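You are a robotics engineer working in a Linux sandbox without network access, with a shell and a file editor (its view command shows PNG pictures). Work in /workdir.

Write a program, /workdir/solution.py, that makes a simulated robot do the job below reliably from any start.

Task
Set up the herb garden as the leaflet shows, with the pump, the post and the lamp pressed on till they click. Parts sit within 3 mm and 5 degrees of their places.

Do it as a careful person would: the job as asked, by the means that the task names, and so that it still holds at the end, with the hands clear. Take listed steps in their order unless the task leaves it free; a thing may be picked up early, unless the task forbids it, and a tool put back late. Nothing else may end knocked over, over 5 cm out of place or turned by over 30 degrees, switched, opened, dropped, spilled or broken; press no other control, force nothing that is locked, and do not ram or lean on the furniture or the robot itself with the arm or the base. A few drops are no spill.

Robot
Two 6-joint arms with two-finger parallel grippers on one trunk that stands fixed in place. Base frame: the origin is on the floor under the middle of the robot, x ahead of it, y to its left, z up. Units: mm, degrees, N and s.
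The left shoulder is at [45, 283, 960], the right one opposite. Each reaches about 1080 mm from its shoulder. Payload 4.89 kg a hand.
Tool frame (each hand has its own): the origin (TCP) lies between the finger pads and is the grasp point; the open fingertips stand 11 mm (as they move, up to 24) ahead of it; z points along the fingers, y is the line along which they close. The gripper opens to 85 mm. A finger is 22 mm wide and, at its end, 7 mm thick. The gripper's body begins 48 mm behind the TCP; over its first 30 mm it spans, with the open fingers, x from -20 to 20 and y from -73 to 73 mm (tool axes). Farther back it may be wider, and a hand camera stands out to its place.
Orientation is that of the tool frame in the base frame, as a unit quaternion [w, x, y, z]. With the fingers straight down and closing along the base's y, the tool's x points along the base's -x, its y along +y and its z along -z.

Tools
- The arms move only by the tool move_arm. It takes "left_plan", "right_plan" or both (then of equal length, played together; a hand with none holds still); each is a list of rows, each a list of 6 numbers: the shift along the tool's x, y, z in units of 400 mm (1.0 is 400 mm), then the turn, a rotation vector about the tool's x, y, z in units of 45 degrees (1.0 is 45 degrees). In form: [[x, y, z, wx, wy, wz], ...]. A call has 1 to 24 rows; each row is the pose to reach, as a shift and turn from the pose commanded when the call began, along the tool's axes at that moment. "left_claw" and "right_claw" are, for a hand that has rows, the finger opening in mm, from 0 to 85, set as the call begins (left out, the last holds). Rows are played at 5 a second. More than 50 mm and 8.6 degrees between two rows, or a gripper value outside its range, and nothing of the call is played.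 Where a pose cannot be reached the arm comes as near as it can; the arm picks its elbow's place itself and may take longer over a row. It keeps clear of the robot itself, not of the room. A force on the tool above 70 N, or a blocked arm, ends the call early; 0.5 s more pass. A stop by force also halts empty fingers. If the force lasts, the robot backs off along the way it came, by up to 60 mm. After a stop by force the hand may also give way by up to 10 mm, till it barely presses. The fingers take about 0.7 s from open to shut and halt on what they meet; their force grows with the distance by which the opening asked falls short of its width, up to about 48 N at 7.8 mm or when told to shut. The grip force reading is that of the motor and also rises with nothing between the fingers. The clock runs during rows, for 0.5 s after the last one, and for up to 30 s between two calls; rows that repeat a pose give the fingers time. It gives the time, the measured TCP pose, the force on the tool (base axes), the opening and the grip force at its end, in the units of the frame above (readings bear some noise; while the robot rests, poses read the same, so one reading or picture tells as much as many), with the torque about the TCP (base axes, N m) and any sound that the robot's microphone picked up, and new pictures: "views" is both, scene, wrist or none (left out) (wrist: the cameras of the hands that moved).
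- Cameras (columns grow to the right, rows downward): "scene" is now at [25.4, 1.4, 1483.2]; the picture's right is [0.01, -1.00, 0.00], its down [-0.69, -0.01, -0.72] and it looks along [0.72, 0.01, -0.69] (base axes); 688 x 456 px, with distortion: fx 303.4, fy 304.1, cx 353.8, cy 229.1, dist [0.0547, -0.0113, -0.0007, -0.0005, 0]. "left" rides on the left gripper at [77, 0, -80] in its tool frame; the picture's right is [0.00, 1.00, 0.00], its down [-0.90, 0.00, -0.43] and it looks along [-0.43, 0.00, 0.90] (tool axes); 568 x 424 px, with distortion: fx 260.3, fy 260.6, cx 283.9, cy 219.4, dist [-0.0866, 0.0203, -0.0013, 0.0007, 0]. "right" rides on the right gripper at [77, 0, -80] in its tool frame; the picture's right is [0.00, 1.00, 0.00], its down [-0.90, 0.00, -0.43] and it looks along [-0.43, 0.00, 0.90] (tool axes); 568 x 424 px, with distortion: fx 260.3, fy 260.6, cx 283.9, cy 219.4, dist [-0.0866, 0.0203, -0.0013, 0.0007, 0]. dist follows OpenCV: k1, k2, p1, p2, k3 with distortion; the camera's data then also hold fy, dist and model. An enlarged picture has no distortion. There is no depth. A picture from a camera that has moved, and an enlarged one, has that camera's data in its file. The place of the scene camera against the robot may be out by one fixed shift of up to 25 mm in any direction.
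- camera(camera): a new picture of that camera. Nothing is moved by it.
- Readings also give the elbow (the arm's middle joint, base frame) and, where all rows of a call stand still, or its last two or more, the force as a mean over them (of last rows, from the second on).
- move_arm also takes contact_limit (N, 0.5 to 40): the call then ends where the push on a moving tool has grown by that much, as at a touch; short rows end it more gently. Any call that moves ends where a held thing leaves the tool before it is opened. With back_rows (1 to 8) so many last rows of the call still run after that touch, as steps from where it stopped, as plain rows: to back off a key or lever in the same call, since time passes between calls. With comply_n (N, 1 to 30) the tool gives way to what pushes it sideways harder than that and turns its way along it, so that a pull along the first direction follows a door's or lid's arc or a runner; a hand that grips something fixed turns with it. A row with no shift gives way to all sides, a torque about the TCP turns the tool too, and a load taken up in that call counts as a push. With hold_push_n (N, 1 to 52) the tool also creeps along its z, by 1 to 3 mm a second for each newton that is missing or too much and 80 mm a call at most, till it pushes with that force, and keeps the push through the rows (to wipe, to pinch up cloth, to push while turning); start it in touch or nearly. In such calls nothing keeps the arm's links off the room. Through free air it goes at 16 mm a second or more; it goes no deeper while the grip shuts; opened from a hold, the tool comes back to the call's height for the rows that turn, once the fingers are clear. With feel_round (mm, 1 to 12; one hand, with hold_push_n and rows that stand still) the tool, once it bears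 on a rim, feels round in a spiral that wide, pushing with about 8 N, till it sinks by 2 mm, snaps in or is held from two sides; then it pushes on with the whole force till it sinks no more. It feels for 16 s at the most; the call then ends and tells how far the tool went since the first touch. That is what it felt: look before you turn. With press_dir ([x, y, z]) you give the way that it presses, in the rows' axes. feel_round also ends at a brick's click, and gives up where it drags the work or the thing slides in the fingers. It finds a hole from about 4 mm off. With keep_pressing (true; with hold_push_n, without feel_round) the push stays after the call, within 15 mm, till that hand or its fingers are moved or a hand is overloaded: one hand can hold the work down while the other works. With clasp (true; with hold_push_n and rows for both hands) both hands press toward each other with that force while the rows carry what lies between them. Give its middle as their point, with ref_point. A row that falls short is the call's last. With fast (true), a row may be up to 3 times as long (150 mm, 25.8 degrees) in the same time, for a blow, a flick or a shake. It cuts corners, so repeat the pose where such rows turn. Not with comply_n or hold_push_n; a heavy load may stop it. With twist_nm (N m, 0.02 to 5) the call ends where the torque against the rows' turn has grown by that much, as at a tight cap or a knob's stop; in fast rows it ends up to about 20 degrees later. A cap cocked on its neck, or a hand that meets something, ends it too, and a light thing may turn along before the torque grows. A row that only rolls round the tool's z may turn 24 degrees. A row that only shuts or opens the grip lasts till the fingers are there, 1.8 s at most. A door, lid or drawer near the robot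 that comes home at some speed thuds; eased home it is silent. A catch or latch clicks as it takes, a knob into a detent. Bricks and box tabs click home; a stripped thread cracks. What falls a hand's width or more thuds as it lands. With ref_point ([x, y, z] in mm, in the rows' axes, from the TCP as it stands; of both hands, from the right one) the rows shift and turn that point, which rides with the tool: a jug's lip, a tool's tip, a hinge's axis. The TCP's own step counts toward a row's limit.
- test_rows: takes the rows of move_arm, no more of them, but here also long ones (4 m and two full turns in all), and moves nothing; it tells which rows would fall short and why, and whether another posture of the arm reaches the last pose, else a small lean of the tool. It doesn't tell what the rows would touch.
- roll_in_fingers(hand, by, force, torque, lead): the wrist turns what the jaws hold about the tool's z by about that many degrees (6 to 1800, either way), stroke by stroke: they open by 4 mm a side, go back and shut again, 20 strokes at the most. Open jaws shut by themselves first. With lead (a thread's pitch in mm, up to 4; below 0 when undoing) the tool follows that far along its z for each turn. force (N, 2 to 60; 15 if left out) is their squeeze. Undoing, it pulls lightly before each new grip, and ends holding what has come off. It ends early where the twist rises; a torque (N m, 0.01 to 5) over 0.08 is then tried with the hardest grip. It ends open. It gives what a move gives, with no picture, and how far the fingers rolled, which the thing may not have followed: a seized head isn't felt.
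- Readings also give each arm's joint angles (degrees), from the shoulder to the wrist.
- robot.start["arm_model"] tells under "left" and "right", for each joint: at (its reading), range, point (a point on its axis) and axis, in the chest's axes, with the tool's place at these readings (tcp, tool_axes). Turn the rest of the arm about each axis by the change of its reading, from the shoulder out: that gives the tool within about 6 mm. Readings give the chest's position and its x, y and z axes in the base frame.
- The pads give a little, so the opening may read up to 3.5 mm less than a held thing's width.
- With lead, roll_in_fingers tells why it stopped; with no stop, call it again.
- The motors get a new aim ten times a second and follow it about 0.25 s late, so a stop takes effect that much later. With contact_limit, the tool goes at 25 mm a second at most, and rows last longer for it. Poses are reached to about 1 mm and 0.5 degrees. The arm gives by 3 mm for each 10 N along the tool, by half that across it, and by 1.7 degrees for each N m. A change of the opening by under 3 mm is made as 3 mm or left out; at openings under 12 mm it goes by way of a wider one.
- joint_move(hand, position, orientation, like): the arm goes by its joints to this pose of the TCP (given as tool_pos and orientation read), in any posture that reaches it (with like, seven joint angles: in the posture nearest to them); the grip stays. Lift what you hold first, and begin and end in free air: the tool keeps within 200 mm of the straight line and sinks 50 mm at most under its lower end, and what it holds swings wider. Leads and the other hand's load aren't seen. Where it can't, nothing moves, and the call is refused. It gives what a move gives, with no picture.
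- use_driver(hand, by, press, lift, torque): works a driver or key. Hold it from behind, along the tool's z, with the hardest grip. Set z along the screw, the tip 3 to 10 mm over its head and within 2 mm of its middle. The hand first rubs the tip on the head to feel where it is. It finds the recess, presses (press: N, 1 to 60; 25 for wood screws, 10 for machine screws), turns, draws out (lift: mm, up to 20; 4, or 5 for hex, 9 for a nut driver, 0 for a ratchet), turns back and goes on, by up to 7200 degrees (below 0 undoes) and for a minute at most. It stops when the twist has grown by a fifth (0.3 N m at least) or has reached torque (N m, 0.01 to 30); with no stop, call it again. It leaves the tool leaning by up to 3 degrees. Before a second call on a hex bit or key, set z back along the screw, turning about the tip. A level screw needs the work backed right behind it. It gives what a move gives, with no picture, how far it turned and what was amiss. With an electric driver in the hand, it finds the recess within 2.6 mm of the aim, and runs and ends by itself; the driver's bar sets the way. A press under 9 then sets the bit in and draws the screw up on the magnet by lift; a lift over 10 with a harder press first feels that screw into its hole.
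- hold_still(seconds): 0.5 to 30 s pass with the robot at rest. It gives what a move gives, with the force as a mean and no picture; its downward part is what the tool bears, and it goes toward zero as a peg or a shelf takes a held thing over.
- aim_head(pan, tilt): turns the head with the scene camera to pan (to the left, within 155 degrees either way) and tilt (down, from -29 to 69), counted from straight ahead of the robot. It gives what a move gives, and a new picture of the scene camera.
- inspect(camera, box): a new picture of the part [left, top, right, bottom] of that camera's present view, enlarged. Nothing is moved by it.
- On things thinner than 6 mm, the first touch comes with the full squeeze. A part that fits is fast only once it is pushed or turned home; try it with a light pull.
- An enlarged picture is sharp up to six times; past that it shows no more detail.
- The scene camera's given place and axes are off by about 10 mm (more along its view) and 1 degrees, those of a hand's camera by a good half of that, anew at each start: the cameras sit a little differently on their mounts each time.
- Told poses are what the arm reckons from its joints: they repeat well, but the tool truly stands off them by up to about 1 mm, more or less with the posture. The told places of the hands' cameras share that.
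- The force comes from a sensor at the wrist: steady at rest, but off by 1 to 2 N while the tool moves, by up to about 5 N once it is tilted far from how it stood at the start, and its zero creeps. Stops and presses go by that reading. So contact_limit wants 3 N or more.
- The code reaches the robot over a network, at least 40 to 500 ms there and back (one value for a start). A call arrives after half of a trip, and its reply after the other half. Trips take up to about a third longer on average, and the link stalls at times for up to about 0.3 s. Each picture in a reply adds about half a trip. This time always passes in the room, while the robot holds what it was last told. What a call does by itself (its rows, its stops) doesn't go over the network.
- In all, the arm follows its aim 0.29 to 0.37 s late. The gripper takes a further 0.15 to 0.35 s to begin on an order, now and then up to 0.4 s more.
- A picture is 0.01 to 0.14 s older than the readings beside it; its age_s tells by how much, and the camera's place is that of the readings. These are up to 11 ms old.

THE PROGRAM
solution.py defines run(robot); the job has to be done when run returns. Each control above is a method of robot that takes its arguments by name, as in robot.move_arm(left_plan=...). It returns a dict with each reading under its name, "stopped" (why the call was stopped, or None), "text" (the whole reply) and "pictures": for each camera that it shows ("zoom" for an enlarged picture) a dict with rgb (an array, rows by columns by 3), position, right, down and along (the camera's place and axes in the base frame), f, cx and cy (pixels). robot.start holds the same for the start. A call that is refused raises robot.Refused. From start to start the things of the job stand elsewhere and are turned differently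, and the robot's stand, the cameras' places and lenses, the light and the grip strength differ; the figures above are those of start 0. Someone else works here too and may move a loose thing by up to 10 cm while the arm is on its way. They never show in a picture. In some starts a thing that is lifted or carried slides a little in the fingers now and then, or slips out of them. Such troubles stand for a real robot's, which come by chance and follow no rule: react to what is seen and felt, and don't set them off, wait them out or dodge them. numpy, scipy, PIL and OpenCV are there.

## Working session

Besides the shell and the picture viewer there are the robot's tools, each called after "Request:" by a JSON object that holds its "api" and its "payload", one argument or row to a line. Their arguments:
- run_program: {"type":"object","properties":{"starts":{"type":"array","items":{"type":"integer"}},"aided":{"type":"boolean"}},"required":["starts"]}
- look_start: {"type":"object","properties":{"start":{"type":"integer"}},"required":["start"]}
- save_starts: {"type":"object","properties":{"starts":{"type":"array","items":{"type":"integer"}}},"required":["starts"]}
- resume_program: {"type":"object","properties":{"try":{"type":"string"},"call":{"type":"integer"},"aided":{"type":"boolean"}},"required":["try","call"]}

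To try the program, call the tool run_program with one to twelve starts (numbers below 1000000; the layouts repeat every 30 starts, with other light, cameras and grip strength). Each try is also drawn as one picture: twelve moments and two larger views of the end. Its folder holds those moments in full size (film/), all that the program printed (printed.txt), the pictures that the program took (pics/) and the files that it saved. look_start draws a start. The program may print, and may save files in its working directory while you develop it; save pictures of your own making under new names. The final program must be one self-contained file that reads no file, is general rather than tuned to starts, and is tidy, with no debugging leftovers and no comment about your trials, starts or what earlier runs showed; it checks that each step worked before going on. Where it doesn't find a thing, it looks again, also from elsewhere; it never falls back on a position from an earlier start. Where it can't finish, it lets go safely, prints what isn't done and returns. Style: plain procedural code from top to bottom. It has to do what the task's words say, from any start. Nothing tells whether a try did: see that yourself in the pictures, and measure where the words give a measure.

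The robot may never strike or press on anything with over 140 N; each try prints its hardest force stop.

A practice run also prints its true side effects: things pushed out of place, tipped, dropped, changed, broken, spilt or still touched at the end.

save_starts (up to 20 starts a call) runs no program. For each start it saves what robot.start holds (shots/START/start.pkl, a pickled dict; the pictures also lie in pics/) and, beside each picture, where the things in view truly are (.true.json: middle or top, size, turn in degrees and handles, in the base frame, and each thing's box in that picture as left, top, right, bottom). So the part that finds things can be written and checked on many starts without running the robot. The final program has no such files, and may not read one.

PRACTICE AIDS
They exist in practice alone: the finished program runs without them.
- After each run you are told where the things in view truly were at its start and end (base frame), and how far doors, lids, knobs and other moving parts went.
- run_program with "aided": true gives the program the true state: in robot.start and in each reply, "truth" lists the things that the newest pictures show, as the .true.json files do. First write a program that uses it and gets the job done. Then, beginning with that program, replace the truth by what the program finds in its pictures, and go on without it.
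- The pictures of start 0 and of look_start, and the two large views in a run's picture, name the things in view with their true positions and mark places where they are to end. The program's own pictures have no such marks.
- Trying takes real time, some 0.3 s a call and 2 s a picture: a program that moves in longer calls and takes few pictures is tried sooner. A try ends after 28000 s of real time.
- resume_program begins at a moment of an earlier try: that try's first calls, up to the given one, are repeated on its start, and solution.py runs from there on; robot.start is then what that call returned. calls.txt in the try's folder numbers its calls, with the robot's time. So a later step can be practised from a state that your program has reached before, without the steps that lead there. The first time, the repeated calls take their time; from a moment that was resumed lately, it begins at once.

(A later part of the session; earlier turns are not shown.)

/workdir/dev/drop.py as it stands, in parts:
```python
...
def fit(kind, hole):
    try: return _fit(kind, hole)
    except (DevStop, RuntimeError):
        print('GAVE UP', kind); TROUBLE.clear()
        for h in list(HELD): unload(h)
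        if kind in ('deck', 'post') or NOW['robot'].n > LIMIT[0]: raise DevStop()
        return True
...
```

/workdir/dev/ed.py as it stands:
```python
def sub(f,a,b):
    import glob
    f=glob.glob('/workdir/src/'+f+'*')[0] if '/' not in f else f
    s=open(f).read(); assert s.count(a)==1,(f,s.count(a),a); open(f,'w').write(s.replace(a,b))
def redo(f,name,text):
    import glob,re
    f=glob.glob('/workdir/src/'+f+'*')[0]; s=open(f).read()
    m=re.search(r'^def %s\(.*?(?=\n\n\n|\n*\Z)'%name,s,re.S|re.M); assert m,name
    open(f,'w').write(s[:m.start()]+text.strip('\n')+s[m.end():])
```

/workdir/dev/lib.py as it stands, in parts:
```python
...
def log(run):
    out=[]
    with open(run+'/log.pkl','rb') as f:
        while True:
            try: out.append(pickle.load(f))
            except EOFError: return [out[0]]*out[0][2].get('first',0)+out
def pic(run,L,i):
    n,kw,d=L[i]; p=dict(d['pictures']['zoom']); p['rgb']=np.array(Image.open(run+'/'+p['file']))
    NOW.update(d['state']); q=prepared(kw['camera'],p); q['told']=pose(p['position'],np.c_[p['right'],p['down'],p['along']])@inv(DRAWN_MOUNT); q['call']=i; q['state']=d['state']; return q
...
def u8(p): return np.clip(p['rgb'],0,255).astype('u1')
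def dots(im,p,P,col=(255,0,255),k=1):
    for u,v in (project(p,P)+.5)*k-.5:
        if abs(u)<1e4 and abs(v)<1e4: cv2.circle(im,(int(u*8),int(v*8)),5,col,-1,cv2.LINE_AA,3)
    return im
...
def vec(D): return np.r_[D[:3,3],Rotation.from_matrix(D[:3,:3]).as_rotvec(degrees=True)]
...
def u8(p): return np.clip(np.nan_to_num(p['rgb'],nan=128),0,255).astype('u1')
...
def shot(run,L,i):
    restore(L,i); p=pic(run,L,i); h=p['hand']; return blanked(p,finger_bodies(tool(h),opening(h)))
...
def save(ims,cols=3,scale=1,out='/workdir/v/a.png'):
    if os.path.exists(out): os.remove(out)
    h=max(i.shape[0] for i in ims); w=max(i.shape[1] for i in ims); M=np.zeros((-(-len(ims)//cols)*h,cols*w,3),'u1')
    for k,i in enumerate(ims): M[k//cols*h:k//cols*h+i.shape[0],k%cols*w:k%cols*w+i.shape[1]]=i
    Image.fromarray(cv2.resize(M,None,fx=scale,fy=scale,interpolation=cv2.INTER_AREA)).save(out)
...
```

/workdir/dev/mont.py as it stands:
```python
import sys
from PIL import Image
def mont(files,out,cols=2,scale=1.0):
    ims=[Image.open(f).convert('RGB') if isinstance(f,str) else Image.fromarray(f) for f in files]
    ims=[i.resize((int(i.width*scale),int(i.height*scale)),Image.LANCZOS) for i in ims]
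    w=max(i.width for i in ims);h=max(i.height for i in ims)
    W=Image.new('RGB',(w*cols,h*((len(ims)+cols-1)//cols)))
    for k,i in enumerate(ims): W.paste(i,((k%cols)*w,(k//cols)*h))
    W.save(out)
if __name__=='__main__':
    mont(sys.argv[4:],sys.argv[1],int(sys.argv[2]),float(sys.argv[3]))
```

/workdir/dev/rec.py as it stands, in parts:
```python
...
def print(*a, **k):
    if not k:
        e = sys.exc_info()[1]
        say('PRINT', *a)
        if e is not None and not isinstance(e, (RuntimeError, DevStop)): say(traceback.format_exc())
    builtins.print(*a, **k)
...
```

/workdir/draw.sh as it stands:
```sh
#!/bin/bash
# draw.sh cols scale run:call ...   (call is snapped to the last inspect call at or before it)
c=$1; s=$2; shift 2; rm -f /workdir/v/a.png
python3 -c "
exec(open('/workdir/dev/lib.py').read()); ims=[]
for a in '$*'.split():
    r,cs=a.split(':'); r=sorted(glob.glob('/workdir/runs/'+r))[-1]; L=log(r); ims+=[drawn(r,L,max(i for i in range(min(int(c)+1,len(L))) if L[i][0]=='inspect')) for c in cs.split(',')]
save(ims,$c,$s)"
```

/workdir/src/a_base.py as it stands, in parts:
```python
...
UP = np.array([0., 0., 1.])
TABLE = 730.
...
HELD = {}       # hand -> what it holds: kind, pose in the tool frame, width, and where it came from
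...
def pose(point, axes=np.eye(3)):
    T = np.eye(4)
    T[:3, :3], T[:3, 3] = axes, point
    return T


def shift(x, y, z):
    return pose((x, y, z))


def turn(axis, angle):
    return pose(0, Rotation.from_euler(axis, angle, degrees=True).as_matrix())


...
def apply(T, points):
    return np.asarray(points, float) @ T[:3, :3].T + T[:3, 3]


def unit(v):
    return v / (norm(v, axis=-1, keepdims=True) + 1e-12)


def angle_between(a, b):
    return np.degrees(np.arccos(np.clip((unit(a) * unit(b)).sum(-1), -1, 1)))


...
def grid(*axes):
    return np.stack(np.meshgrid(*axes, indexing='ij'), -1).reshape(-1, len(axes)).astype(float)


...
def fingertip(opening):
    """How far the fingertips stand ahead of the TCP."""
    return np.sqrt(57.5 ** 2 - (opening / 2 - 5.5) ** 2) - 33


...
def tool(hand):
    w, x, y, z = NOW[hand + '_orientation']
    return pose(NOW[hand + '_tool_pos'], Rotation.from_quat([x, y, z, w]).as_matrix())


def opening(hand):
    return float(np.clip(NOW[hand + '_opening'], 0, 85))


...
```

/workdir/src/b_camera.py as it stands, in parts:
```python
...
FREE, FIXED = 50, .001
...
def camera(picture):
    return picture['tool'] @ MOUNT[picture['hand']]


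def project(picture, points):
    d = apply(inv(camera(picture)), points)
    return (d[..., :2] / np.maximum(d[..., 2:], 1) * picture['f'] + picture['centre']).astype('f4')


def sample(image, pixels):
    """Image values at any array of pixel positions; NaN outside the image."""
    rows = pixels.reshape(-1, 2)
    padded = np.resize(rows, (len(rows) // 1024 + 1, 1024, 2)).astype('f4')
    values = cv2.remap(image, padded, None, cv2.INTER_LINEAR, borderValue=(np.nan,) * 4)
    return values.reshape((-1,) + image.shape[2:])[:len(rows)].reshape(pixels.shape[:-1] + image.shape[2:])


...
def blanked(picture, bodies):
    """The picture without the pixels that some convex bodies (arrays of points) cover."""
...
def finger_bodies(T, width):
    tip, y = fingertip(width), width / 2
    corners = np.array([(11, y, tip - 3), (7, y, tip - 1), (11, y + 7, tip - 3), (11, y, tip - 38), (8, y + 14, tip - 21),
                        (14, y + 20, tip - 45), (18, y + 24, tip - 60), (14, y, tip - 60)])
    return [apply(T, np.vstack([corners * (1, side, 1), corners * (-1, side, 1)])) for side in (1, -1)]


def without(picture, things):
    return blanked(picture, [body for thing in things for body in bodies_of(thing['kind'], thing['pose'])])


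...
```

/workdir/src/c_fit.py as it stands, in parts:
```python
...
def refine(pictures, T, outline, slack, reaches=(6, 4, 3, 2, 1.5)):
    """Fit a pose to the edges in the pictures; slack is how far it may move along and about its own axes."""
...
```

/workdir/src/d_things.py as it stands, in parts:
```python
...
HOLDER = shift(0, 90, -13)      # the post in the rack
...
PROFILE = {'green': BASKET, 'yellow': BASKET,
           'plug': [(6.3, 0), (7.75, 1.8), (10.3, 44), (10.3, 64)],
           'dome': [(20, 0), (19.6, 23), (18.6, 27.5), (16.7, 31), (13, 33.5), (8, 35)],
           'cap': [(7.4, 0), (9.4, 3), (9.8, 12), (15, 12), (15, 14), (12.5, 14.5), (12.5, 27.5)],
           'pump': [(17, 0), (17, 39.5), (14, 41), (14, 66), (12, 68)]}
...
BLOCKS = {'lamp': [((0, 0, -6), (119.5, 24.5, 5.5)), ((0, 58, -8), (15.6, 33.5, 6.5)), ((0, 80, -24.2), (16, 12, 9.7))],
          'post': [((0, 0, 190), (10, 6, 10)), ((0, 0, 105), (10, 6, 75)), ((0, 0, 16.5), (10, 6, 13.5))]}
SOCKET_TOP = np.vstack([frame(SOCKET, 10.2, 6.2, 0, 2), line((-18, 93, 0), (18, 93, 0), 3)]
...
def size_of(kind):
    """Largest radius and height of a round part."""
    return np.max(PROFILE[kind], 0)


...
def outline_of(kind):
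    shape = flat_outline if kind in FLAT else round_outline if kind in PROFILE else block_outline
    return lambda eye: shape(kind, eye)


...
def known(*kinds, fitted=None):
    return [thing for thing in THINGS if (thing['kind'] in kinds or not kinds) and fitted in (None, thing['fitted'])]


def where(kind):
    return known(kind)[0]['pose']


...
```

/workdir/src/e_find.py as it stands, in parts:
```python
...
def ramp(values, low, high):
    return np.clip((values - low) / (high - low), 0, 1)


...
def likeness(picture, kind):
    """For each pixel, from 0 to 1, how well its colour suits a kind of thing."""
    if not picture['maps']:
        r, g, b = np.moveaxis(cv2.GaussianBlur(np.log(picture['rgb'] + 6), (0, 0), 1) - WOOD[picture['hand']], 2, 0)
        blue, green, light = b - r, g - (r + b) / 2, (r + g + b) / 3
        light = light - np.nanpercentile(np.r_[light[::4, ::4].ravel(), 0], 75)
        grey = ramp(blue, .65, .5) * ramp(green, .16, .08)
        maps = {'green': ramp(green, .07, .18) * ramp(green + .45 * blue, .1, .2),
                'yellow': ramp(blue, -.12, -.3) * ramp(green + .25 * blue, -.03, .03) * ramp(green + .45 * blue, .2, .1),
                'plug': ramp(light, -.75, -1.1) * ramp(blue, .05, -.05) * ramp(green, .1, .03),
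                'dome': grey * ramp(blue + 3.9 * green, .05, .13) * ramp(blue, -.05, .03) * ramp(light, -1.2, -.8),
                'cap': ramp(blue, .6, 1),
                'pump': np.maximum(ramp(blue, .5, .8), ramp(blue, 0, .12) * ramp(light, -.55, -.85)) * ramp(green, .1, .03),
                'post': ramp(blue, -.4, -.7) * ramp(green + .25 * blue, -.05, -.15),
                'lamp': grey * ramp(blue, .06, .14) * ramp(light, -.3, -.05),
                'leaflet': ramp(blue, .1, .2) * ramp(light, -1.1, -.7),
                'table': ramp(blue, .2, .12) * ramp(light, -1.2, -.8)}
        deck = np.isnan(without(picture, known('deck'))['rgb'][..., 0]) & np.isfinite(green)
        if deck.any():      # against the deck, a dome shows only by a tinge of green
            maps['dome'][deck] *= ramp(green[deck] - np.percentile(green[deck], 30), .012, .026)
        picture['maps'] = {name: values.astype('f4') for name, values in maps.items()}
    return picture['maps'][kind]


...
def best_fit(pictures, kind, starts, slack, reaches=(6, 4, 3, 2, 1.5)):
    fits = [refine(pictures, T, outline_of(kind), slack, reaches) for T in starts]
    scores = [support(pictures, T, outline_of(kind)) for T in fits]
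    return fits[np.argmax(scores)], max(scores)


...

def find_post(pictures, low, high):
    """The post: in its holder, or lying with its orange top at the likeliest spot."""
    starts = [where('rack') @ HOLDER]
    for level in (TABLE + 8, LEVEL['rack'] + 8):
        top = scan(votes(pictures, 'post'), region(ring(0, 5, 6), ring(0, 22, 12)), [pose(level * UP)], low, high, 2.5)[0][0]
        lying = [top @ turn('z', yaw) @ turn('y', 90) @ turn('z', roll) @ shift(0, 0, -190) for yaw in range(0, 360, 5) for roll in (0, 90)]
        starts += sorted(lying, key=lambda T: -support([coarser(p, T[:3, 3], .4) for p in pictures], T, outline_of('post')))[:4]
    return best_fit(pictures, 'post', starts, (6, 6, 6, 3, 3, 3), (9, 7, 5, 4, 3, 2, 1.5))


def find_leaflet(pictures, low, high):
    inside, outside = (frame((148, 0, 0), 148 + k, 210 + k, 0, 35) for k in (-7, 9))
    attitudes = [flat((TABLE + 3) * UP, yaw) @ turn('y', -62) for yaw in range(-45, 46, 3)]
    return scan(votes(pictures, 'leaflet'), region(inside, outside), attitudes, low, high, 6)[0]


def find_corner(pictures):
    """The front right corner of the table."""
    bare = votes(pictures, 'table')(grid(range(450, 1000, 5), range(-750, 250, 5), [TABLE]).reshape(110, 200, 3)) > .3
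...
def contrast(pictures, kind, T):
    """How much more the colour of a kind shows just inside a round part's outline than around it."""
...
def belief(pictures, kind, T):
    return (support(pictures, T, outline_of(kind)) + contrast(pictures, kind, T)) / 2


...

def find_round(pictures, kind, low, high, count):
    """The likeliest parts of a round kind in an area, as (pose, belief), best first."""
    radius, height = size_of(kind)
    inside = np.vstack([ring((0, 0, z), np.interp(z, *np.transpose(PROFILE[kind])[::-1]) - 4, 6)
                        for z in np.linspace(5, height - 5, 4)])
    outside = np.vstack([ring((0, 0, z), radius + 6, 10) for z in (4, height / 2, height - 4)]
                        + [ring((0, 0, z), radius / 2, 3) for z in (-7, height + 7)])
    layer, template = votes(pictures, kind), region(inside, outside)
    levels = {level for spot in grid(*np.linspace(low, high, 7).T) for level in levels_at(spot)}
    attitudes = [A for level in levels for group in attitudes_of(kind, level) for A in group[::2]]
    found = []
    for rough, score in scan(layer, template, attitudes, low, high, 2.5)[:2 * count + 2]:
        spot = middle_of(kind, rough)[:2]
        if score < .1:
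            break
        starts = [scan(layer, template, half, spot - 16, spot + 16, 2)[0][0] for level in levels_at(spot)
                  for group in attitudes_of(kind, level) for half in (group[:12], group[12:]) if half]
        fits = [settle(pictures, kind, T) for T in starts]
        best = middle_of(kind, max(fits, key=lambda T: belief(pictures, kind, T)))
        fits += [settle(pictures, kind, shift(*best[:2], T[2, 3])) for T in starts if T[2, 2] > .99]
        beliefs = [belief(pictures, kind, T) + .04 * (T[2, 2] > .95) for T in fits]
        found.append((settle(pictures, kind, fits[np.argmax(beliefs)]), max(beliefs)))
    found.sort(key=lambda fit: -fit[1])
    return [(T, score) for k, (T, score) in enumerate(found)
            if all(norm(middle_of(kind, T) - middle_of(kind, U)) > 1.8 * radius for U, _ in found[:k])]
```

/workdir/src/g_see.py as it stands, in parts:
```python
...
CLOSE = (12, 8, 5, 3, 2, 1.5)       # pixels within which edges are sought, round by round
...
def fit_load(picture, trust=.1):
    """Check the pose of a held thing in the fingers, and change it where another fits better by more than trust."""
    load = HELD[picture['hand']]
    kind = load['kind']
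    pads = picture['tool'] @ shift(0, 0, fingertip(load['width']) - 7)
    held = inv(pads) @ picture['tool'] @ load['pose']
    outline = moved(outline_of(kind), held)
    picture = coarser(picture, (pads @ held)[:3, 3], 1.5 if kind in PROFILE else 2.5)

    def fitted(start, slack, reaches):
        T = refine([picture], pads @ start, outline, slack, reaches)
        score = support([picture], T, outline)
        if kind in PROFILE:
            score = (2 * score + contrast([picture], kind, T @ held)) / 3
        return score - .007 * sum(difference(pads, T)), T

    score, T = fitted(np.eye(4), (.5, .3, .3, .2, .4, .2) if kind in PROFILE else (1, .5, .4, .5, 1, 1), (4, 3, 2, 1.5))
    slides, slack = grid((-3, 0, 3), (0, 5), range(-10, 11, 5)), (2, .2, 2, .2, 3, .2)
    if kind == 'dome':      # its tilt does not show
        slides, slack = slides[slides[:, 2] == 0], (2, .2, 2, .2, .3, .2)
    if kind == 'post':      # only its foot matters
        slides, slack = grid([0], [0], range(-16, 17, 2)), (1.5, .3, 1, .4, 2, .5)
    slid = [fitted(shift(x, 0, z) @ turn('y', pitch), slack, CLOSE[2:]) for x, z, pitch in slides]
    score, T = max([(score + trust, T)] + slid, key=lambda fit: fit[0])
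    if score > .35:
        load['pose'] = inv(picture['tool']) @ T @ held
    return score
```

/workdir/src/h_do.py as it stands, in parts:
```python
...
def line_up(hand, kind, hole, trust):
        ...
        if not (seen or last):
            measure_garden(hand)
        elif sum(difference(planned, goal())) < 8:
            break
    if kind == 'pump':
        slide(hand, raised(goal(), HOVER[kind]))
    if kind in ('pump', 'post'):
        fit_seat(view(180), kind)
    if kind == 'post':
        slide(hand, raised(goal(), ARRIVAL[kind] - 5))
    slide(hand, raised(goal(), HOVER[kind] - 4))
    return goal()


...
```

```bash
cd /workdir && export OMP_NUM_THREADS=1; cat > /tmp/e.py <<'E'
exec(open('/workdir/dev/ed.py').read())
sub('d',"((0, 0, 105), (10, 6, 75)), ((0, 0, 16.5), (10, 6, 13.5))]}","((0, 0, 107.5), (10, 6, 72.5)), ((0, 0, 18.25), (10, 6, 16.75))]}")
sub('g',"""    if kind == 'post':      # only its foot matters
        slides, slack = grid([0], [0], range(-16, 17, 2)), (1.5, .3, 1, .4, 2, .5)
    slid = [fitted(shift(x, 0, z) @ turn('y', pitch), slack, CLOSE[2:]) for x, z, pitch in slides]
""","""    if kind == 'post':
        slides, slack = grid([0], range(-9, 10, 3), range(-16, 17, 2)), (1.5, .3, 1.5, .4, 2, .5)
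    slid = [fitted(shift(x, 0, z) @ turn('y', pitch), slack, CLOSE[2:]) for x, z, pitch in slides]
""")
E
python3 /tmp/e.py; cat > dev/p6.py <<'E'
exec(open('/workdir/dev/lib.py').read())
cases=[]
for r in sorted(glob.glob('/workdir/runs/029*')+glob.glob('/workdir/runs/030*')):
    L=log(r); I=[i for i in range(1,len(L)) if L[i][0]=='inspect' and any(h['kind']=='post' for h in L[i][2]['mem'][3].values())]
    if I: cases.append((r,L,I[:2]))
rng=np.random.default_rng(0)
for r,L,I in cases[:9]:
    for dz,dx,pitch in ((0,0,0),(4,0,0),(-6,0,0),(5,1.5,7),(2,0,-4)):
        p=shot(r,L,I[0]); h=p['hand']; T0=HELD[h]['pose'].copy(); pads=shift(0,0,fingertip(HELD[h]['width'])-7)
        HELD[h]=dict(HELD[h],pose=pads@shift(dx,0,0)@turn('y',pitch)@inv(pads)@T0@shift(0,0,dz))
        t=time.time(); s=fit_load(p,.03); T1=HELD[h]['pose'].copy(); keep=dict(HELD)
        q=blanked(pic(r,L,I[1]),finger_bodies(tool(h),opening(h))); s2=fit_load(q,.03); T2=HELD[h]['pose']
        print(r[-12:],dz,dx,pitch,'%.2f %.2f'%(s,s2),vec(inv(T0)@T1),vec(inv(T0)@T2),'%.1f'%(time.time()-t))
r='/workdir/runs/030_start12'; L=log(r); p=shot(r,L,191); T0=HELD['right']['pose'].copy(); p=shot(r,L,201); HELD['right']['pose']=T0.copy(); print(fit_load(p,.03),vec(inv(T0)@HELD['right']['pose']))
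E
python3 dev/p6.py
```

```text
029_start101 0 0 0 0.86 0.95 [ 0.34 -0.59  0.12 -0.48 -0.1  -0.02] [ 0.36 -0.48  0.13 -0.56 -0.13  0.03] 6.1
029_start101 4 0 0 0.83 0.93 [ 0.31 -0.78  1.05 -0.34 -0.1  -0.  ] [ 0.35 -0.65  1.05 -0.46 -0.15  0.09] 5.9
029_start101 -6 0 0 0.80 0.93 [ 0.32 -0.68  0.5  -0.43 -0.1  -0.01] [ 0.35 -0.56  0.5  -0.53 -0.14  0.05] 5.8
029_start101 5 1.5 7 0.76 0.86 [ 0.28 -1.    2.13 -0.17 -0.09  0.02] [ 0.28 -1.01  2.13 -0.53 -0.11  0.04] 6.0
029_start101 2 0 -4 0.82 0.89 [ 0.3  -0.91  1.7  -0.25 -0.1   0.01] [ 0.33 -0.78  1.7  -0.37 -0.14  0.08] 5.8
029_start105 0 0 0 0.89 0.92 [ 0.14 -0.7   0.15 -0.32 -0.05  0.01] [-0.06 -0.57  0.27 -0.36 -0.   -0.08] 5.6
029_start105 4 0 0 0.90 0.99 [ 0.12 -0.26 -1.56 -1.07 -0.06 -0.01] [-0.02 -0.08 -1.53 -1.03 -0.03 -0.12] 5.2
029_start105 -6 0 0 0.84 0.87 [ 0.17  0.62 -2.21  0.08 -0.05  0.  ] [ 0.01  1.01 -2.14  0.16 -0.04 -0.1 ] 5.3
029_start105 5 1.5 7 0.84 0.98 [ 0.13 -0.37 -1.01 -0.79 -0.05 -0.  ] [-0.03 -0.26 -0.93 -0.81 -0.02 -0.1 ] 5.4
029_start105 2 0 -4 0.86 0.98 [ 0.12 -0.42 -0.93 -0.78 -0.05 -0.01] [-0.04 -0.29 -0.84 -0.8  -0.02 -0.1 ] 5.2
029_start107 0 0 0 0.88 0.83 [ 0.32 -0.17  0.09 -0.37 -0.09 -0.02] [ 0.09  0.08  0.08 -0.4  -0.03 -0.02] 5.4
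029_start107 4 0 0 0.83 0.70 [ 0.14 -0.91  3.84  0.11 -0.05  0.01] [-0.41 -1.69  6.98 -0.27  0.09 -0.03] 5.3
029_start107 -6 0 0 0.81 0.82 [ 0.31 -0.23  0.32 -0.38 -0.09  0.  ] [ 0.14  0.01  0.31 -0.42 -0.05  0.02] 5.1
029_start107 5 1.5 7 0.75 0.75 [ 0.25 -0.59  2.07 -0.14 -0.07  0.01] [ 0.06  0.65 -1.06 -0.   -0.01  0.  ] 5.2
029_start107 2 0 -4 0.81 0.76 [ 0.26 -0.54  1.75 -0.22 -0.07  0.  ] [ 0.05 -0.39  1.67 -0.46 -0.01 -0.  ] 5.2
029_start108 0 0 0 0.91 0.92 [ 2.75  0.77 -0.04  0.15 -0.78  0.25] [ 2.67  0.5   0.03  0.05 -0.85  0.2 ] 5.3
029_start108 4 0 0 0.85 0.97 [ 2.37  0.85 -1.76  0.19 -1.24  0.13] [ 2.29  0.55 -1.7   0.06 -1.29  0.09] 5.3
029_start108 -6 0 0 0.81 0.88 [ 2.87  0.83  0.37  0.2  -0.66  0.1 ] [ 2.72  0.56  0.44  0.09 -0.71  0.1 ] 5.4
029_start108 5 1.5 7 0.79 0.94 [ 2.58  0.83 -0.81  0.2  -0.98  0.14] [ 2.5   0.54 -0.74  0.07 -1.04  0.14] 5.3
029_start108 2 0 -4 0.82 0.95 [ 2.54  0.84 -1.03  0.2  -1.05  0.11] [ 2.48  0.56 -0.96  0.07 -1.11  0.11] 5.4
029_start110 0 0 0 0.78 0.75 [-0.5   0.28 -0.    0.04  0.13 -0.04] [-0.76  0.42  0.09 -0.12  0.19 -0.07] 5.3
029_start110 4 0 0 0.76 0.69 [-0.38 -0.76  3.86  0.09  0.11  0.02] [-0.58 -0.66  4.   -0.13  0.17 -0.  ] 5.2
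029_start110 -6 0 0 0.71 0.75 [-0.31  0.27 -0.03  0.03  0.08 -0.02] [-0.65  0.57 -0.03  0.04  0.14 -0.09] 5.3
029_start110 5 1.5 7 0.66 0.67 [-0.21 -0.7   4.35  0.22  0.06  0.  ] [-0.51 -0.81  4.49 -0.05  0.16  0.01] 5.0
029_start110 2 0 -4 0.71 0.78 [-0.34  0.38 -0.67 -0.07  0.09 -0.01] [-0.71  0.66 -0.66 -0.07  0.14 -0.05] 5.1
/029_start90 0 0 0 0.95 0.88 [-0.3  -0.97 -0.09 -0.1   0.08 -0.09] [-0.41 -0.79 -0.09 -0.17  0.1  -0.1 ] 5.0
/029_start90 4 0 0 0.92 0.94 [-0.31 -1.44  0.97 -0.48  0.08 -0.03] [-0.53 -1.32  0.97 -0.53  0.13 -0.06] 5.1
/029_start90 -6 0 0 0.89 0.95 [-0.41 -0.51 -2.15 -0.4   0.1  -0.03] [-0.46 -0.37 -2.13 -0.43  0.07 -0.06] 5.1
/029_start90 5 1.5 7 0.84 0.91 [-0.32 -0.9  -0.39 -0.13  0.09 -0.03] [-0.44 -0.76 -0.38 -0.2   0.11 -0.07] 5.0
/029_start90 2 0 -4 0.89 0.93 [-0.29 -1.56  1.4  -0.42  0.08 -0.03] [-0.54 -1.4   1.4  -0.46  0.15 -0.07] 5.3
/029_start91 0 0 0 0.97 0.95 [ 1.61  0.23  0.07  0.03 -0.27  0.02] [ 1.45  0.08  0.01 -0.02 -0.33  0.03] 5.4
/029_start91 4 0 0 0.92 0.93 [ 1.69  0.24  0.77  0.05 -0.2   0.01] [ 1.57  0.12  0.71  0.01 -0.26  0.03] 5.2
/029_start91 -6 0 0 0.92 0.98 [ 1.22  0.3  -3.03  0.07 -0.54  0.01] [ 1.08  0.13 -3.04 -0.   -0.53  0.06] 4.9
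/029_start91 5 1.5 7 0.86 0.91 [ 1.86  0.19  2.25  0.05 -0.06  0.02] [ 1.92  0.16  2.24  0.03 -0.45  0.02] 5.1
/029_start91 2 0 -4 0.90 0.96 [ 1.5   0.27 -0.89  0.06 -0.34  0.01] [ 1.33  0.1  -0.94 -0.01 -0.38  0.04] 5.2
s/030_start0 0 0 0 0.93 0.86 [ 0.2  -0.05 -0.11  0.19 -0.06 -0.03] [ 0.18  0.1  -0.06 -0.08 -0.05 -0.02] 5.3
s/030_start0 4 0 0 0.89 0.91 [ 0.24  0.28 -1.79 -0.04 -0.07  0.  ] [ 0.27  0.62 -1.78 -0.02 -0.08  0.02] 5.3
s/030_start0 -6 0 0 0.90 0.92 [ 0.25  0.39 -2.38 -0.12 -0.06 -0.  ] [ 0.3   0.66 -2.37 -0.11 -0.08  0.  ] 5.4
s/030_start0 5 1.5 7 0.83 0.91 [ 0.2   0.09 -0.83  0.11 -0.06  0.  ] [ 0.22  0.32 -0.82  0.04 -0.08  0.05] 5.1
s/030_start0 2 0 -4 0.90 0.91 [ 0.16 -0.56  1.28 -0.09 -0.04  0.01] [ 0.12 -0.32  1.28 -0.16 -0.03  0.04] 5.0
/030_start12 0 0 0 0.86 0.96 [-0.18  0.38 -2.54  0.11 -0.43  0.03] [-0.26  0.14 -2.47  0.04 -0.47 -0.04] 5.1
/030_start12 4 0 0 0.84 0.97 [-0.23  0.38 -2.83  0.1  -0.55  0.03] [-0.34  0.14 -2.78  0.04 -0.57 -0.04] 5.1
/030_start12 -6 0 0 0.82 0.87 [-0.47  0.37 -2.59  0.11  0.24  0.03] [-0.77  0.16 -2.49  0.06  0.26 -0.03] 5.1
/030_start12 5 1.5 7 0.78 0.98 [-0.46  0.37 -3.66  0.1  -0.81  0.02] [-0.69  0.15 -3.68  0.05 -0.74 -0.04] 5.2
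/030_start12 2 0 -4 0.81 0.94 [-0.04  0.37 -2.03  0.1  -0.25  0.02] [-0.1   0.11 -1.95  0.03 -0.3  -0.04] 5.2
0.8061687978185732 [-3.05  0.02  6.49  0.02  1.37  0.  ]
```

```bash
cd /workdir && export OMP_NUM_THREADS=1; cat > dev/p7.py <<'E'
exec(open('/workdir/dev/lib.py').read())
ims=[]
for r in ('029_start110','029_start107','029_start91','029_start105','029_start108','030_start12'):
    r='/workdir/runs/'+r;L=log(r); I=[i for i in range(1,len(L)) if L[i][0]=='inspect' and any(h['kind']=='post' for h in L[i][2]['mem'][3].values())]
    p=shot(r,L,I[0]); im=u8(p); T=p['tool']@HELD['right']['pose']; dots(im,p,apply(T,outline_of('post')(apply(inv(T),camera(p)[:3,3]))[:,:3]),(0,255,0)); ims.append(im)
save(ims,3,.8)
E
python3 dev/p7.py
```

```text
(no output)
```

View /workdir/v/a.png

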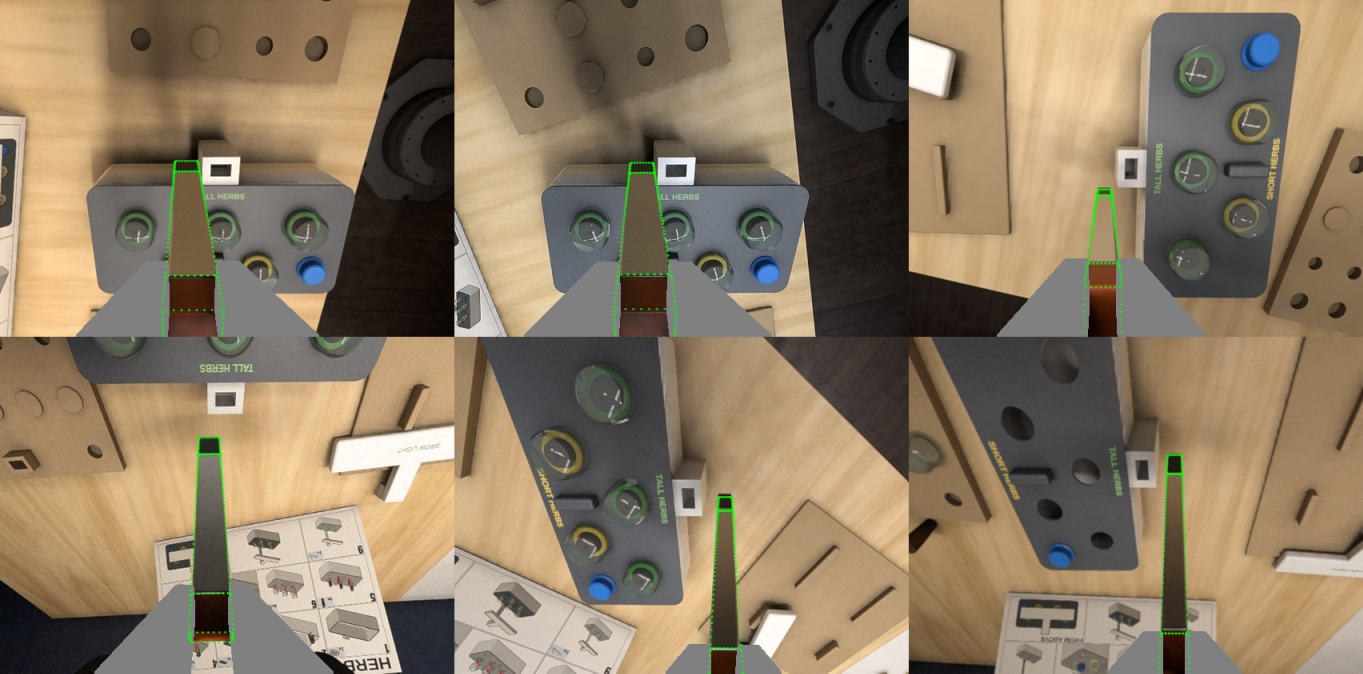

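```bash
cd /workdir && export OMP_NUM_THREADS=1; grep -n "fit post" runs/030_start25/trace.txt; awk '/fit post/{f=1} f' runs/030_start25/trace.txt | head -75 | cut -c1-150
```

```text
123:160  374 fit post None
160  374 fit post None
160  374  =choose [right post<859.3 -229.5 734.7 y-90.0 t0.0>] 
160  374  pick right post<859.3 -229.5 734.7 y-90.0 t0.0> <780.9 31.2 788.3 y-166.1 t0.0>
162  377   =fit_loose True post<860.2 -230.5 734.4 y-90.4 t0.3> s0.73 b0.86
164  383   =clasp True <858.4 -231.7 935.9 y179.6 t168.1> F[-1.2 -0.2 -0.2] w20.0 g46
166  387   FORCED DROP post <860.1 -230.6 784.2 y-90.4 t0.3>
167  389  PRINT Trying again, as the post has slipped out of the right hand
168  392  =release <859.9 -230.6 784.9 y-90.4 t0.3> <858.2 -232.0 1041.3 y179.6 t168.1> F[-0.8  0.9 -0.8] w30.0 g0
168  392  search right post [ 859.9 -230.6  784.9]
168  392   seen_near right post [ 859.9 -230.6  784.9]
174  402   =seen_near True 
174  402  =choose [right post<859.6 -231.2 733.5 y-90.9 t0.2>] 
174  402  pick right post<859.6 -231.2 733.5 y-90.9 t0.2> <780.9 31.2 788.3 y-166.1 t0.0>
176  413   =fit_loose True post<860.2 -230.6 733.3 y-91.3 t0.3> s0.75 b0.86
178  419   =clasp True <858.1 -231.9 935.2 y178.5 t168.5> F[-0.3  0.8  0.1] w20.0 g46
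179  422  =pick True 
179  422  insert right post None
181  426    =fit_load 0.84 post<36.9 0.0 198.4 y-90.2 t168.5>
181  426    =fit_garden True <762.2 108.1 822.7 y-166.4 t0.0> s0.92
182  426    =fit_load 0.82 post<36.6 0.3 198.4 y-90.1 t168.6>
182  426    =fit_seat True [<762.0 108.9 822.7 y-166.4 t0.0> 0.91]
184  430   =line_up <781.9 28.1 990.3 y-76.6 t168.6> 
185  435   =lower 1.19 <782.1 28.1 991.5 y-76.6 t168.7> F[-1.   0.5  0.9] w20.0 g46
186  437   =press None <782.1 28.1 991.3 y-76.7 t168.7> F[-1.1  0.2 11.1] w20.0 g46
186  437      ! move_arm stopped= [array([781.7,  28.7, 990.3])] heard=snap
187  439   =press None <781.7 28.7 990.3 y-76.7 t168.6> F[-0.8  2.5 21.7] w20.0 g46
188  441   =press None <781.9 28.7 990.3 y-76.7 t168.6> F[-0.7  2.2  2.6] w20.0 g46
189  444  =release <780.7 31.7 788.5 y13.5 t0.1> <782.1 27.7 1044.1 y-76.7 t168.6> F[-0.8 -0.2  0.3] w30.0 g0
189  444 =fit True 
189  444 fit lamp None
189  444  =choose [left lamp<935.2 434.7 751.2 y84.9 t16.5>] 
189  444  measure_garden left
198  465   =fit_garden True <762.2 110.0 823.2 y-166.4 t0.0> s0.86
198  465  pick left lamp<935.2 434.7 751.2 y84.9 t16.5> <762.5 108.5 1004.2 y-166.4 t0.3>
203  472   =fit_loose True lamp<934.6 434.8 751.4 y85.0 t16.8> s0.72 b0.86
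205  478   =fit_loose True lamp<934.7 434.8 751.7 y85.0 t16.8> s0.68 b0.86
207  484   =clasp True <887.4 439.1 773.4 y174.9 t163.2> F[-0.8  0.4  1.4] w32.0 g46
208  486  =pick True 
208  486  insert left lamp None
209  491      ! move_arm stopped= [array([ 781.3,  135.2, 1058.7])] heard=thud, thud
210  492    FORCED DROP lamp <788.3 186.5 1051.8 y172.1 t3.4>
211  495  PRINT Trying again, as the lamp has slipped out of the left hand
212  498  =release <788.2 186.5 1051.9 y172.1 t3.4> <784.4 134.7 1114.0 y-98.1 t176.7> F[0.1 0.3 0.9] w42.4 g0
212  498  search left lamp [ 788.2  186.5 1051.9]
212  498   seen_near left lamp [ 788.2  186.5 1051.9]
219  511   =seen_near True 
219  511  =choose [left lamp<828.1 270.5 753.0 y20.0 t13.3>] 
219  511  measure_garden left
225  523   =fit_garden True <761.6 108.8 823.7 y-166.3 t0.0> s0.81
225  523  pick left lamp<828.1 270.5 753.0 y20.0 t13.3> <762.2 108.4 1004.6 y-166.3 t0.1>
229  528   =fit_loose True lamp<828.2 270.9 751.3 y19.9 t11.7> s0.71 b0.86
232  536   =fit_loose True lamp<828.7 270.8 752.3 y20.0 t9.0> s0.64 b0.86
234  542   =clasp True <810.8 317.4 766.3 y110.4 t171.1> F[-0.6 -0.1  0.9] w32.0 g46
235  544  =pick True 
235  544  insert left lamp None
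238  552    =fit_load 0.53 lamp<-52.8 0.1 6.3 y90.2 t179.8>
239  554   =line_up <775.0 57.2 1010.7 y-76.0 t179.8> 
240  558   =lower -5.19 <775.5 56.6 1005.5 y-75.9 t179.7> F[-0.7  0.6  1.9] w32.0 g46
241  560   =press None <775.5 56.5 1005.3 y-75.9 t179.7> F[-1.7  2.2 10. ] w32.0 g46
242  562   =press None <775.6 56.4 1005.3 y-76.0 t179.5> F[-3.1  3.4 20.7] w32.0 g46
243  565   =press None <775.6 56.9 1001.6 y-75.7 t179.5> F[-2.6  0.3 24.7] w32.0 g46
244  567   =press None <775.3 58.3 993.0 y-75.8 t179.8> F[-2.5  6.2 27.2] w32.4 g46
245  569   =press None <776.2 56.2 992.9 y-76.0 t179.4> F[-4.1  7.  43.1] w32.8 g45
246  571   =press None <775.7 57.4 992.8 y-76.2 t179.4> F[-3.2  7.8 52.2] w32.8 g46
247  573   =press None <775.5 57.7 993.4 y-75.9 t179.8> F[-0.6  1.9  1.8] w32.8 g45
247  573     ! move_arm stopped= [array([ 775. ,   57.1, 1047.1])] heard=thud
248  576  =release <762.5 108.9 987.3 y-166.1 t0.1> <775.0 57.1 1047.1 y-75.9 t180.0> F[-0.5  0.2  0.7] w42.0 g0
251  584  =tamp False <781.0 30.6 1066.3 y-75.9 t180.0> F[-0.6  0.2  1.2] w0.0 g37
255  591   =fit_garden True <761.7 109.0 823.7 y-166.0 t0.0> s0.60
255  591  =sits None s0.21 [-0.3 -2.4  0.   0.  -0.1 -1.3]
255  591  seen_near left lamp [762.5 108.9 987.3]
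262  603  =seen_near False 
262  603 =fit False 
264  613 PRINT Put in, but not seen to sit right: lamp.
264  613 PRINT cpu 57
```

```bash
cd /workdir && export OMP_NUM_THREADS=1; ./draw.sh 3 .8 030_start25:224,222,229,232,238,261; python3 - <<'E'
import json,glob
print(open(glob.glob('/workdir/runs/030_start25/*.txt')[0]).read()[:0]); print(glob.glob('/workdir/runs/030_start25/*.txt'),glob.glob('/workdir/runs/030_start25/*.json'))
E
```

```text
['/workdir/runs/030_start25/calls.txt', '/workdir/runs/030_start25/trace.txt', '/workdir/runs/030_start25/printed.txt'] []
```

View /workdir/v/a.png

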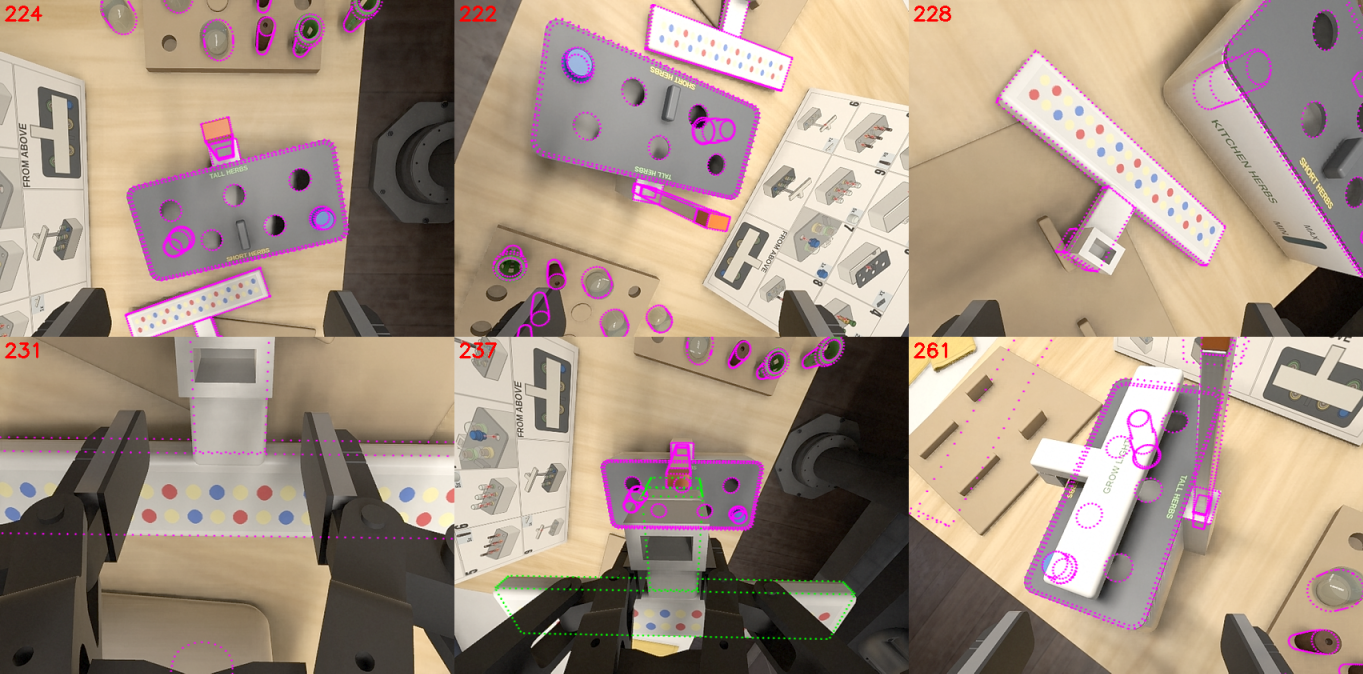

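```bash
cd /workdir && for r in runs/01[89]* runs/02*; do [ -f $r/trace.txt ] || continue; n=$(grep -c "=clasp True" $r/trace.txt); s=$(awk '/=clasp True/{c++; t=$2} /slipped|left the tool/{printf "[%d +%ds %s] ", c, $2-t, ($0 ~ /slipped/ ? $8 : "left")}' $r/trace.txt); echo "${r##*/} $n $s"; done | awk '{n+=$2} NF>2{print} END{print NR, n}'
```

```text
019_start0 2 [2 +2s left] 
021_start2 17 [13 +0s left] [13 +0s left] 
026_start36 1 [1 +2s left] 
027_start63 19 [19 +20s left] [19 +21s dome] 
027_start66 2 [2 +14s left] [2 +17s pump] 
027_start76 3 [2 +2s left] [2 +9s pump] [3 +13s left] [3 +15s pump] 
028_start36 24 [11 +2s left] [11 +6s plug] [17 +26s left] 
028_start42 27 [15 +48s left] [19 +29s left] 
028_start66 25 [2 +9s left] [2 +14s pump] [18 +24s left] 
028_start76 23 [16 +22s left] [19 +3s dome] 
028_start83 23 [13 +39s left] 
028_start88 23 [17 +28s left] [18 +43s left] 
029_start101 23 [5 +2s left] [5 +4s green] [15 +38s left] [16 +24s left] [18 +24s left] 
029_start103 18 [14 +22s left] [15 +27s left] [17 +30s left] [17 +32s dome] 
029_start104 8 [8 +8s left] [8 +11s green] 
029_start105 22 [16 +20s left] 
029_start107 24 [16 +24s left] [17 +2s dome] 
029_start110 25 [15 +37s left] 
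029_start97 19 [18 +24s left] [19 +19s dome] 
029_start98 18 [16 +11s left] [16 +13s dome] [17 +30s left] 
44 649
```

```bash
cd /workdir && export OMP_NUM_THREADS=1
cat > /tmp/e.py <<'E'
exec(open('/workdir/dev/ed.py').read())
sub('e',"'post': ramp(blue, -.4, -.7) * ramp(green + .25 * blue, -.05, -.15),","'post': ramp(blue, -.4, -.7) * ramp(green + .25 * blue, -.05, -.15) * ramp(light, -1.9, -1.5),")
redo('e','votes','''
def votes(pictures, kind, least=1.3):
    """A layer function: how well the pictures, of which there should be at least so many, agree that points have a kind's colour."""
    def layer(points):
        values = np.array([sample(likeness(p, kind), project(p, points)) for p in pictures])
        return ((np.nansum(values, 0) / np.maximum(np.isfinite(values).sum(0), min(len(pictures), least))) ** 2).astype('f4')
    return layer


def densest(pictures, kind, low, high, top):
    """The point over an area, and under a height, about which the pictures agree most on the colour of a kind."""
    axes = [np.arange(a, b, 3) for a, b in zip((*low, TABLE - 6), (*high, top))]
    points = grid(*axes)
    agreement = votes(pictures, kind, 2.3)(points).reshape([len(axis) for axis in axes])
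    return points[ndimage.gaussian_filter(agreement, 2.5, mode='constant').argmax()]


def attitudes_about(point, step):
    """Poses at a point whose z axes point every way, about step degrees apart."""
    angles = [(yaw, tilt) for tilt in np.arange(0, 180.1, step)
              for yaw in np.linspace(0, 360, int(360 / step * np.sin(np.radians(tilt))) + 1, endpoint=False)]
    return np.array([pose(point, axes) for axes in Rotation.from_euler('ZY', angles, degrees=True).as_matrix()])
''')
redo('e','find_post','''
def find_post(pictures, low, high):
    """The post: in its holder, or in any attitude with its orange top at the likeliest point."""
    poses = attitudes_about(densest(pictures, 'post', low, high, 1010), 2) @ shift(0, 0, -190)
    poses = poses[poses[:, 2, 3] > TABLE - 12]
    shafts = poses[:, None, :3, 3] + np.arange(8, 171, 9)[:, None] * poses[:, None, :3, 2]
    ridge = 0
    for p in pictures:
        across = unit(np.cross(poses[:, None, :3, 2], camera(p)[:3, 3] - shafts))
        left, middle, right = (sample(p['soft'], project(p, shafts + k * across)) for k in (-14, 0, 14))
        ridge += np.nan_to_num(np.minimum(norm(middle - left, axis=2), norm(middle - right, axis=2)).clip(max=2), nan=.5).mean(1)
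    starts = [where('rack') @ HOLDER]
    for _ in range(5):
        best = poses[ridge.argmax()]
        starts += [best @ turn('z', roll) for roll in range(0, 180, 30)]
        ridge[angle_between(poses[:, :3, 2], best[:3, 2]) < 7] = 0
    return best_fit(pictures, 'post', starts, (8, 8, 8, 3, 3, 15), (9, 7, 5, 4, 3, 2, 1.5))
''')
sub('e','''def find_round(''','''def find_perched(pictures, kind, low, high):
    """The likeliest round part in an area, at any height and in any attitude, and the belief in it."""
    height = size_of(kind)[1]
    centre = densest(pictures, kind, low, high, 900)
    starts = [T @ shift(0, 0, -height * share) for T in attitudes_about(centre, 22.5) for share in (.35, .5, .65)]
    starts.sort(key=lambda T: -contrast(pictures, kind, T))
    fits = [refine(pictures, T, outline_of(kind), (8, 8, 8, 15, 15, FIXED), (9, 7, 5, 4, 3, 2, 1.5)) for T in starts[:16]]
    return max(((T, belief(pictures, kind, T)) for T in fits), key=lambda fit: fit[1])


def find_round(''')
E
python3 /tmp/e.py; cat > dev/p8.py <<'E'
exec(open('/workdir/dev/lib.py').read())
ims=[]
for r,I,c in (('030_start5',(141,143,146),(880,-200)),('030_start12',(222,225,227),(900,140)),('030_start9',(139,141,143),None),('030_start21',(175,177,179),None),('030_start25',(169,171,173),None)):
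    r='/workdir/runs/'+r; L=log(r); I=[i for i in range(I[0]-1,I[0]+12) if L[i][0]=='inspect'][:3]
    P=[shot(r,L,i) for i in I]; c=np.array(c if c else (where('rack')@HOLDER)[:2,3])
    P=[without(p,known('leaflet')+known('post',*PROFILE,fitted=True)) for p in P]
    t=time.time(); T,s=find_post(P,c-160,c+160); print(r,I,s,vec(T),angle_between(T[:3,2],UP),densest(P,'post',c-160,c+160,1010),time.time()-t)
    for p in P:
        ims.append(dots(u8(p),p,apply(T,outline_of('post')(apply(inv(T),camera(p)[:3,3]))[:,:3])))
save(ims,5,.5)
E
python3 dev/p8.py
```

```text
/workdir/runs/030_start5 [141, 143, 146] 0.7944810549767335 [ 860.91 -189.46  757.92   51.71   99.77   88.67] 96.2835507531682 [1017.  -81.  739.] 3.7303121089935303
/workdir/runs/030_start12 [222, 225, 227] 0.7678458596616273 [850.02 188.67 733.49  68.83  76.08  85.79] 89.73294539234604 [1037.  235.  739.] 3.7628469467163086
/workdir/runs/030_start9 [139, 141, 143] 0.46154037004722354 [ 804.71 -230.88  748.11    3.21    3.66   98.96] 4.286171119327459 [ 819.59 -230.46  937.  ] 3.846806764602661
/workdir/runs/030_start21 [175, 177, 179] 0.7475424581833827 [ 902.9  -179.82  747.07    0.05   -0.02   95.48] 0.052789345111255284 [ 902.36 -180.82  937.  ] 3.879436731338501
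/workdir/runs/030_start25 [169, 171, 173] 0.7545857710853728 [ 858.86 -230.7   733.42   -0.15    0.5   -91.31] 0.470542396682169 [ 858.26 -230.54  925.  ] 3.9090559482574463
```

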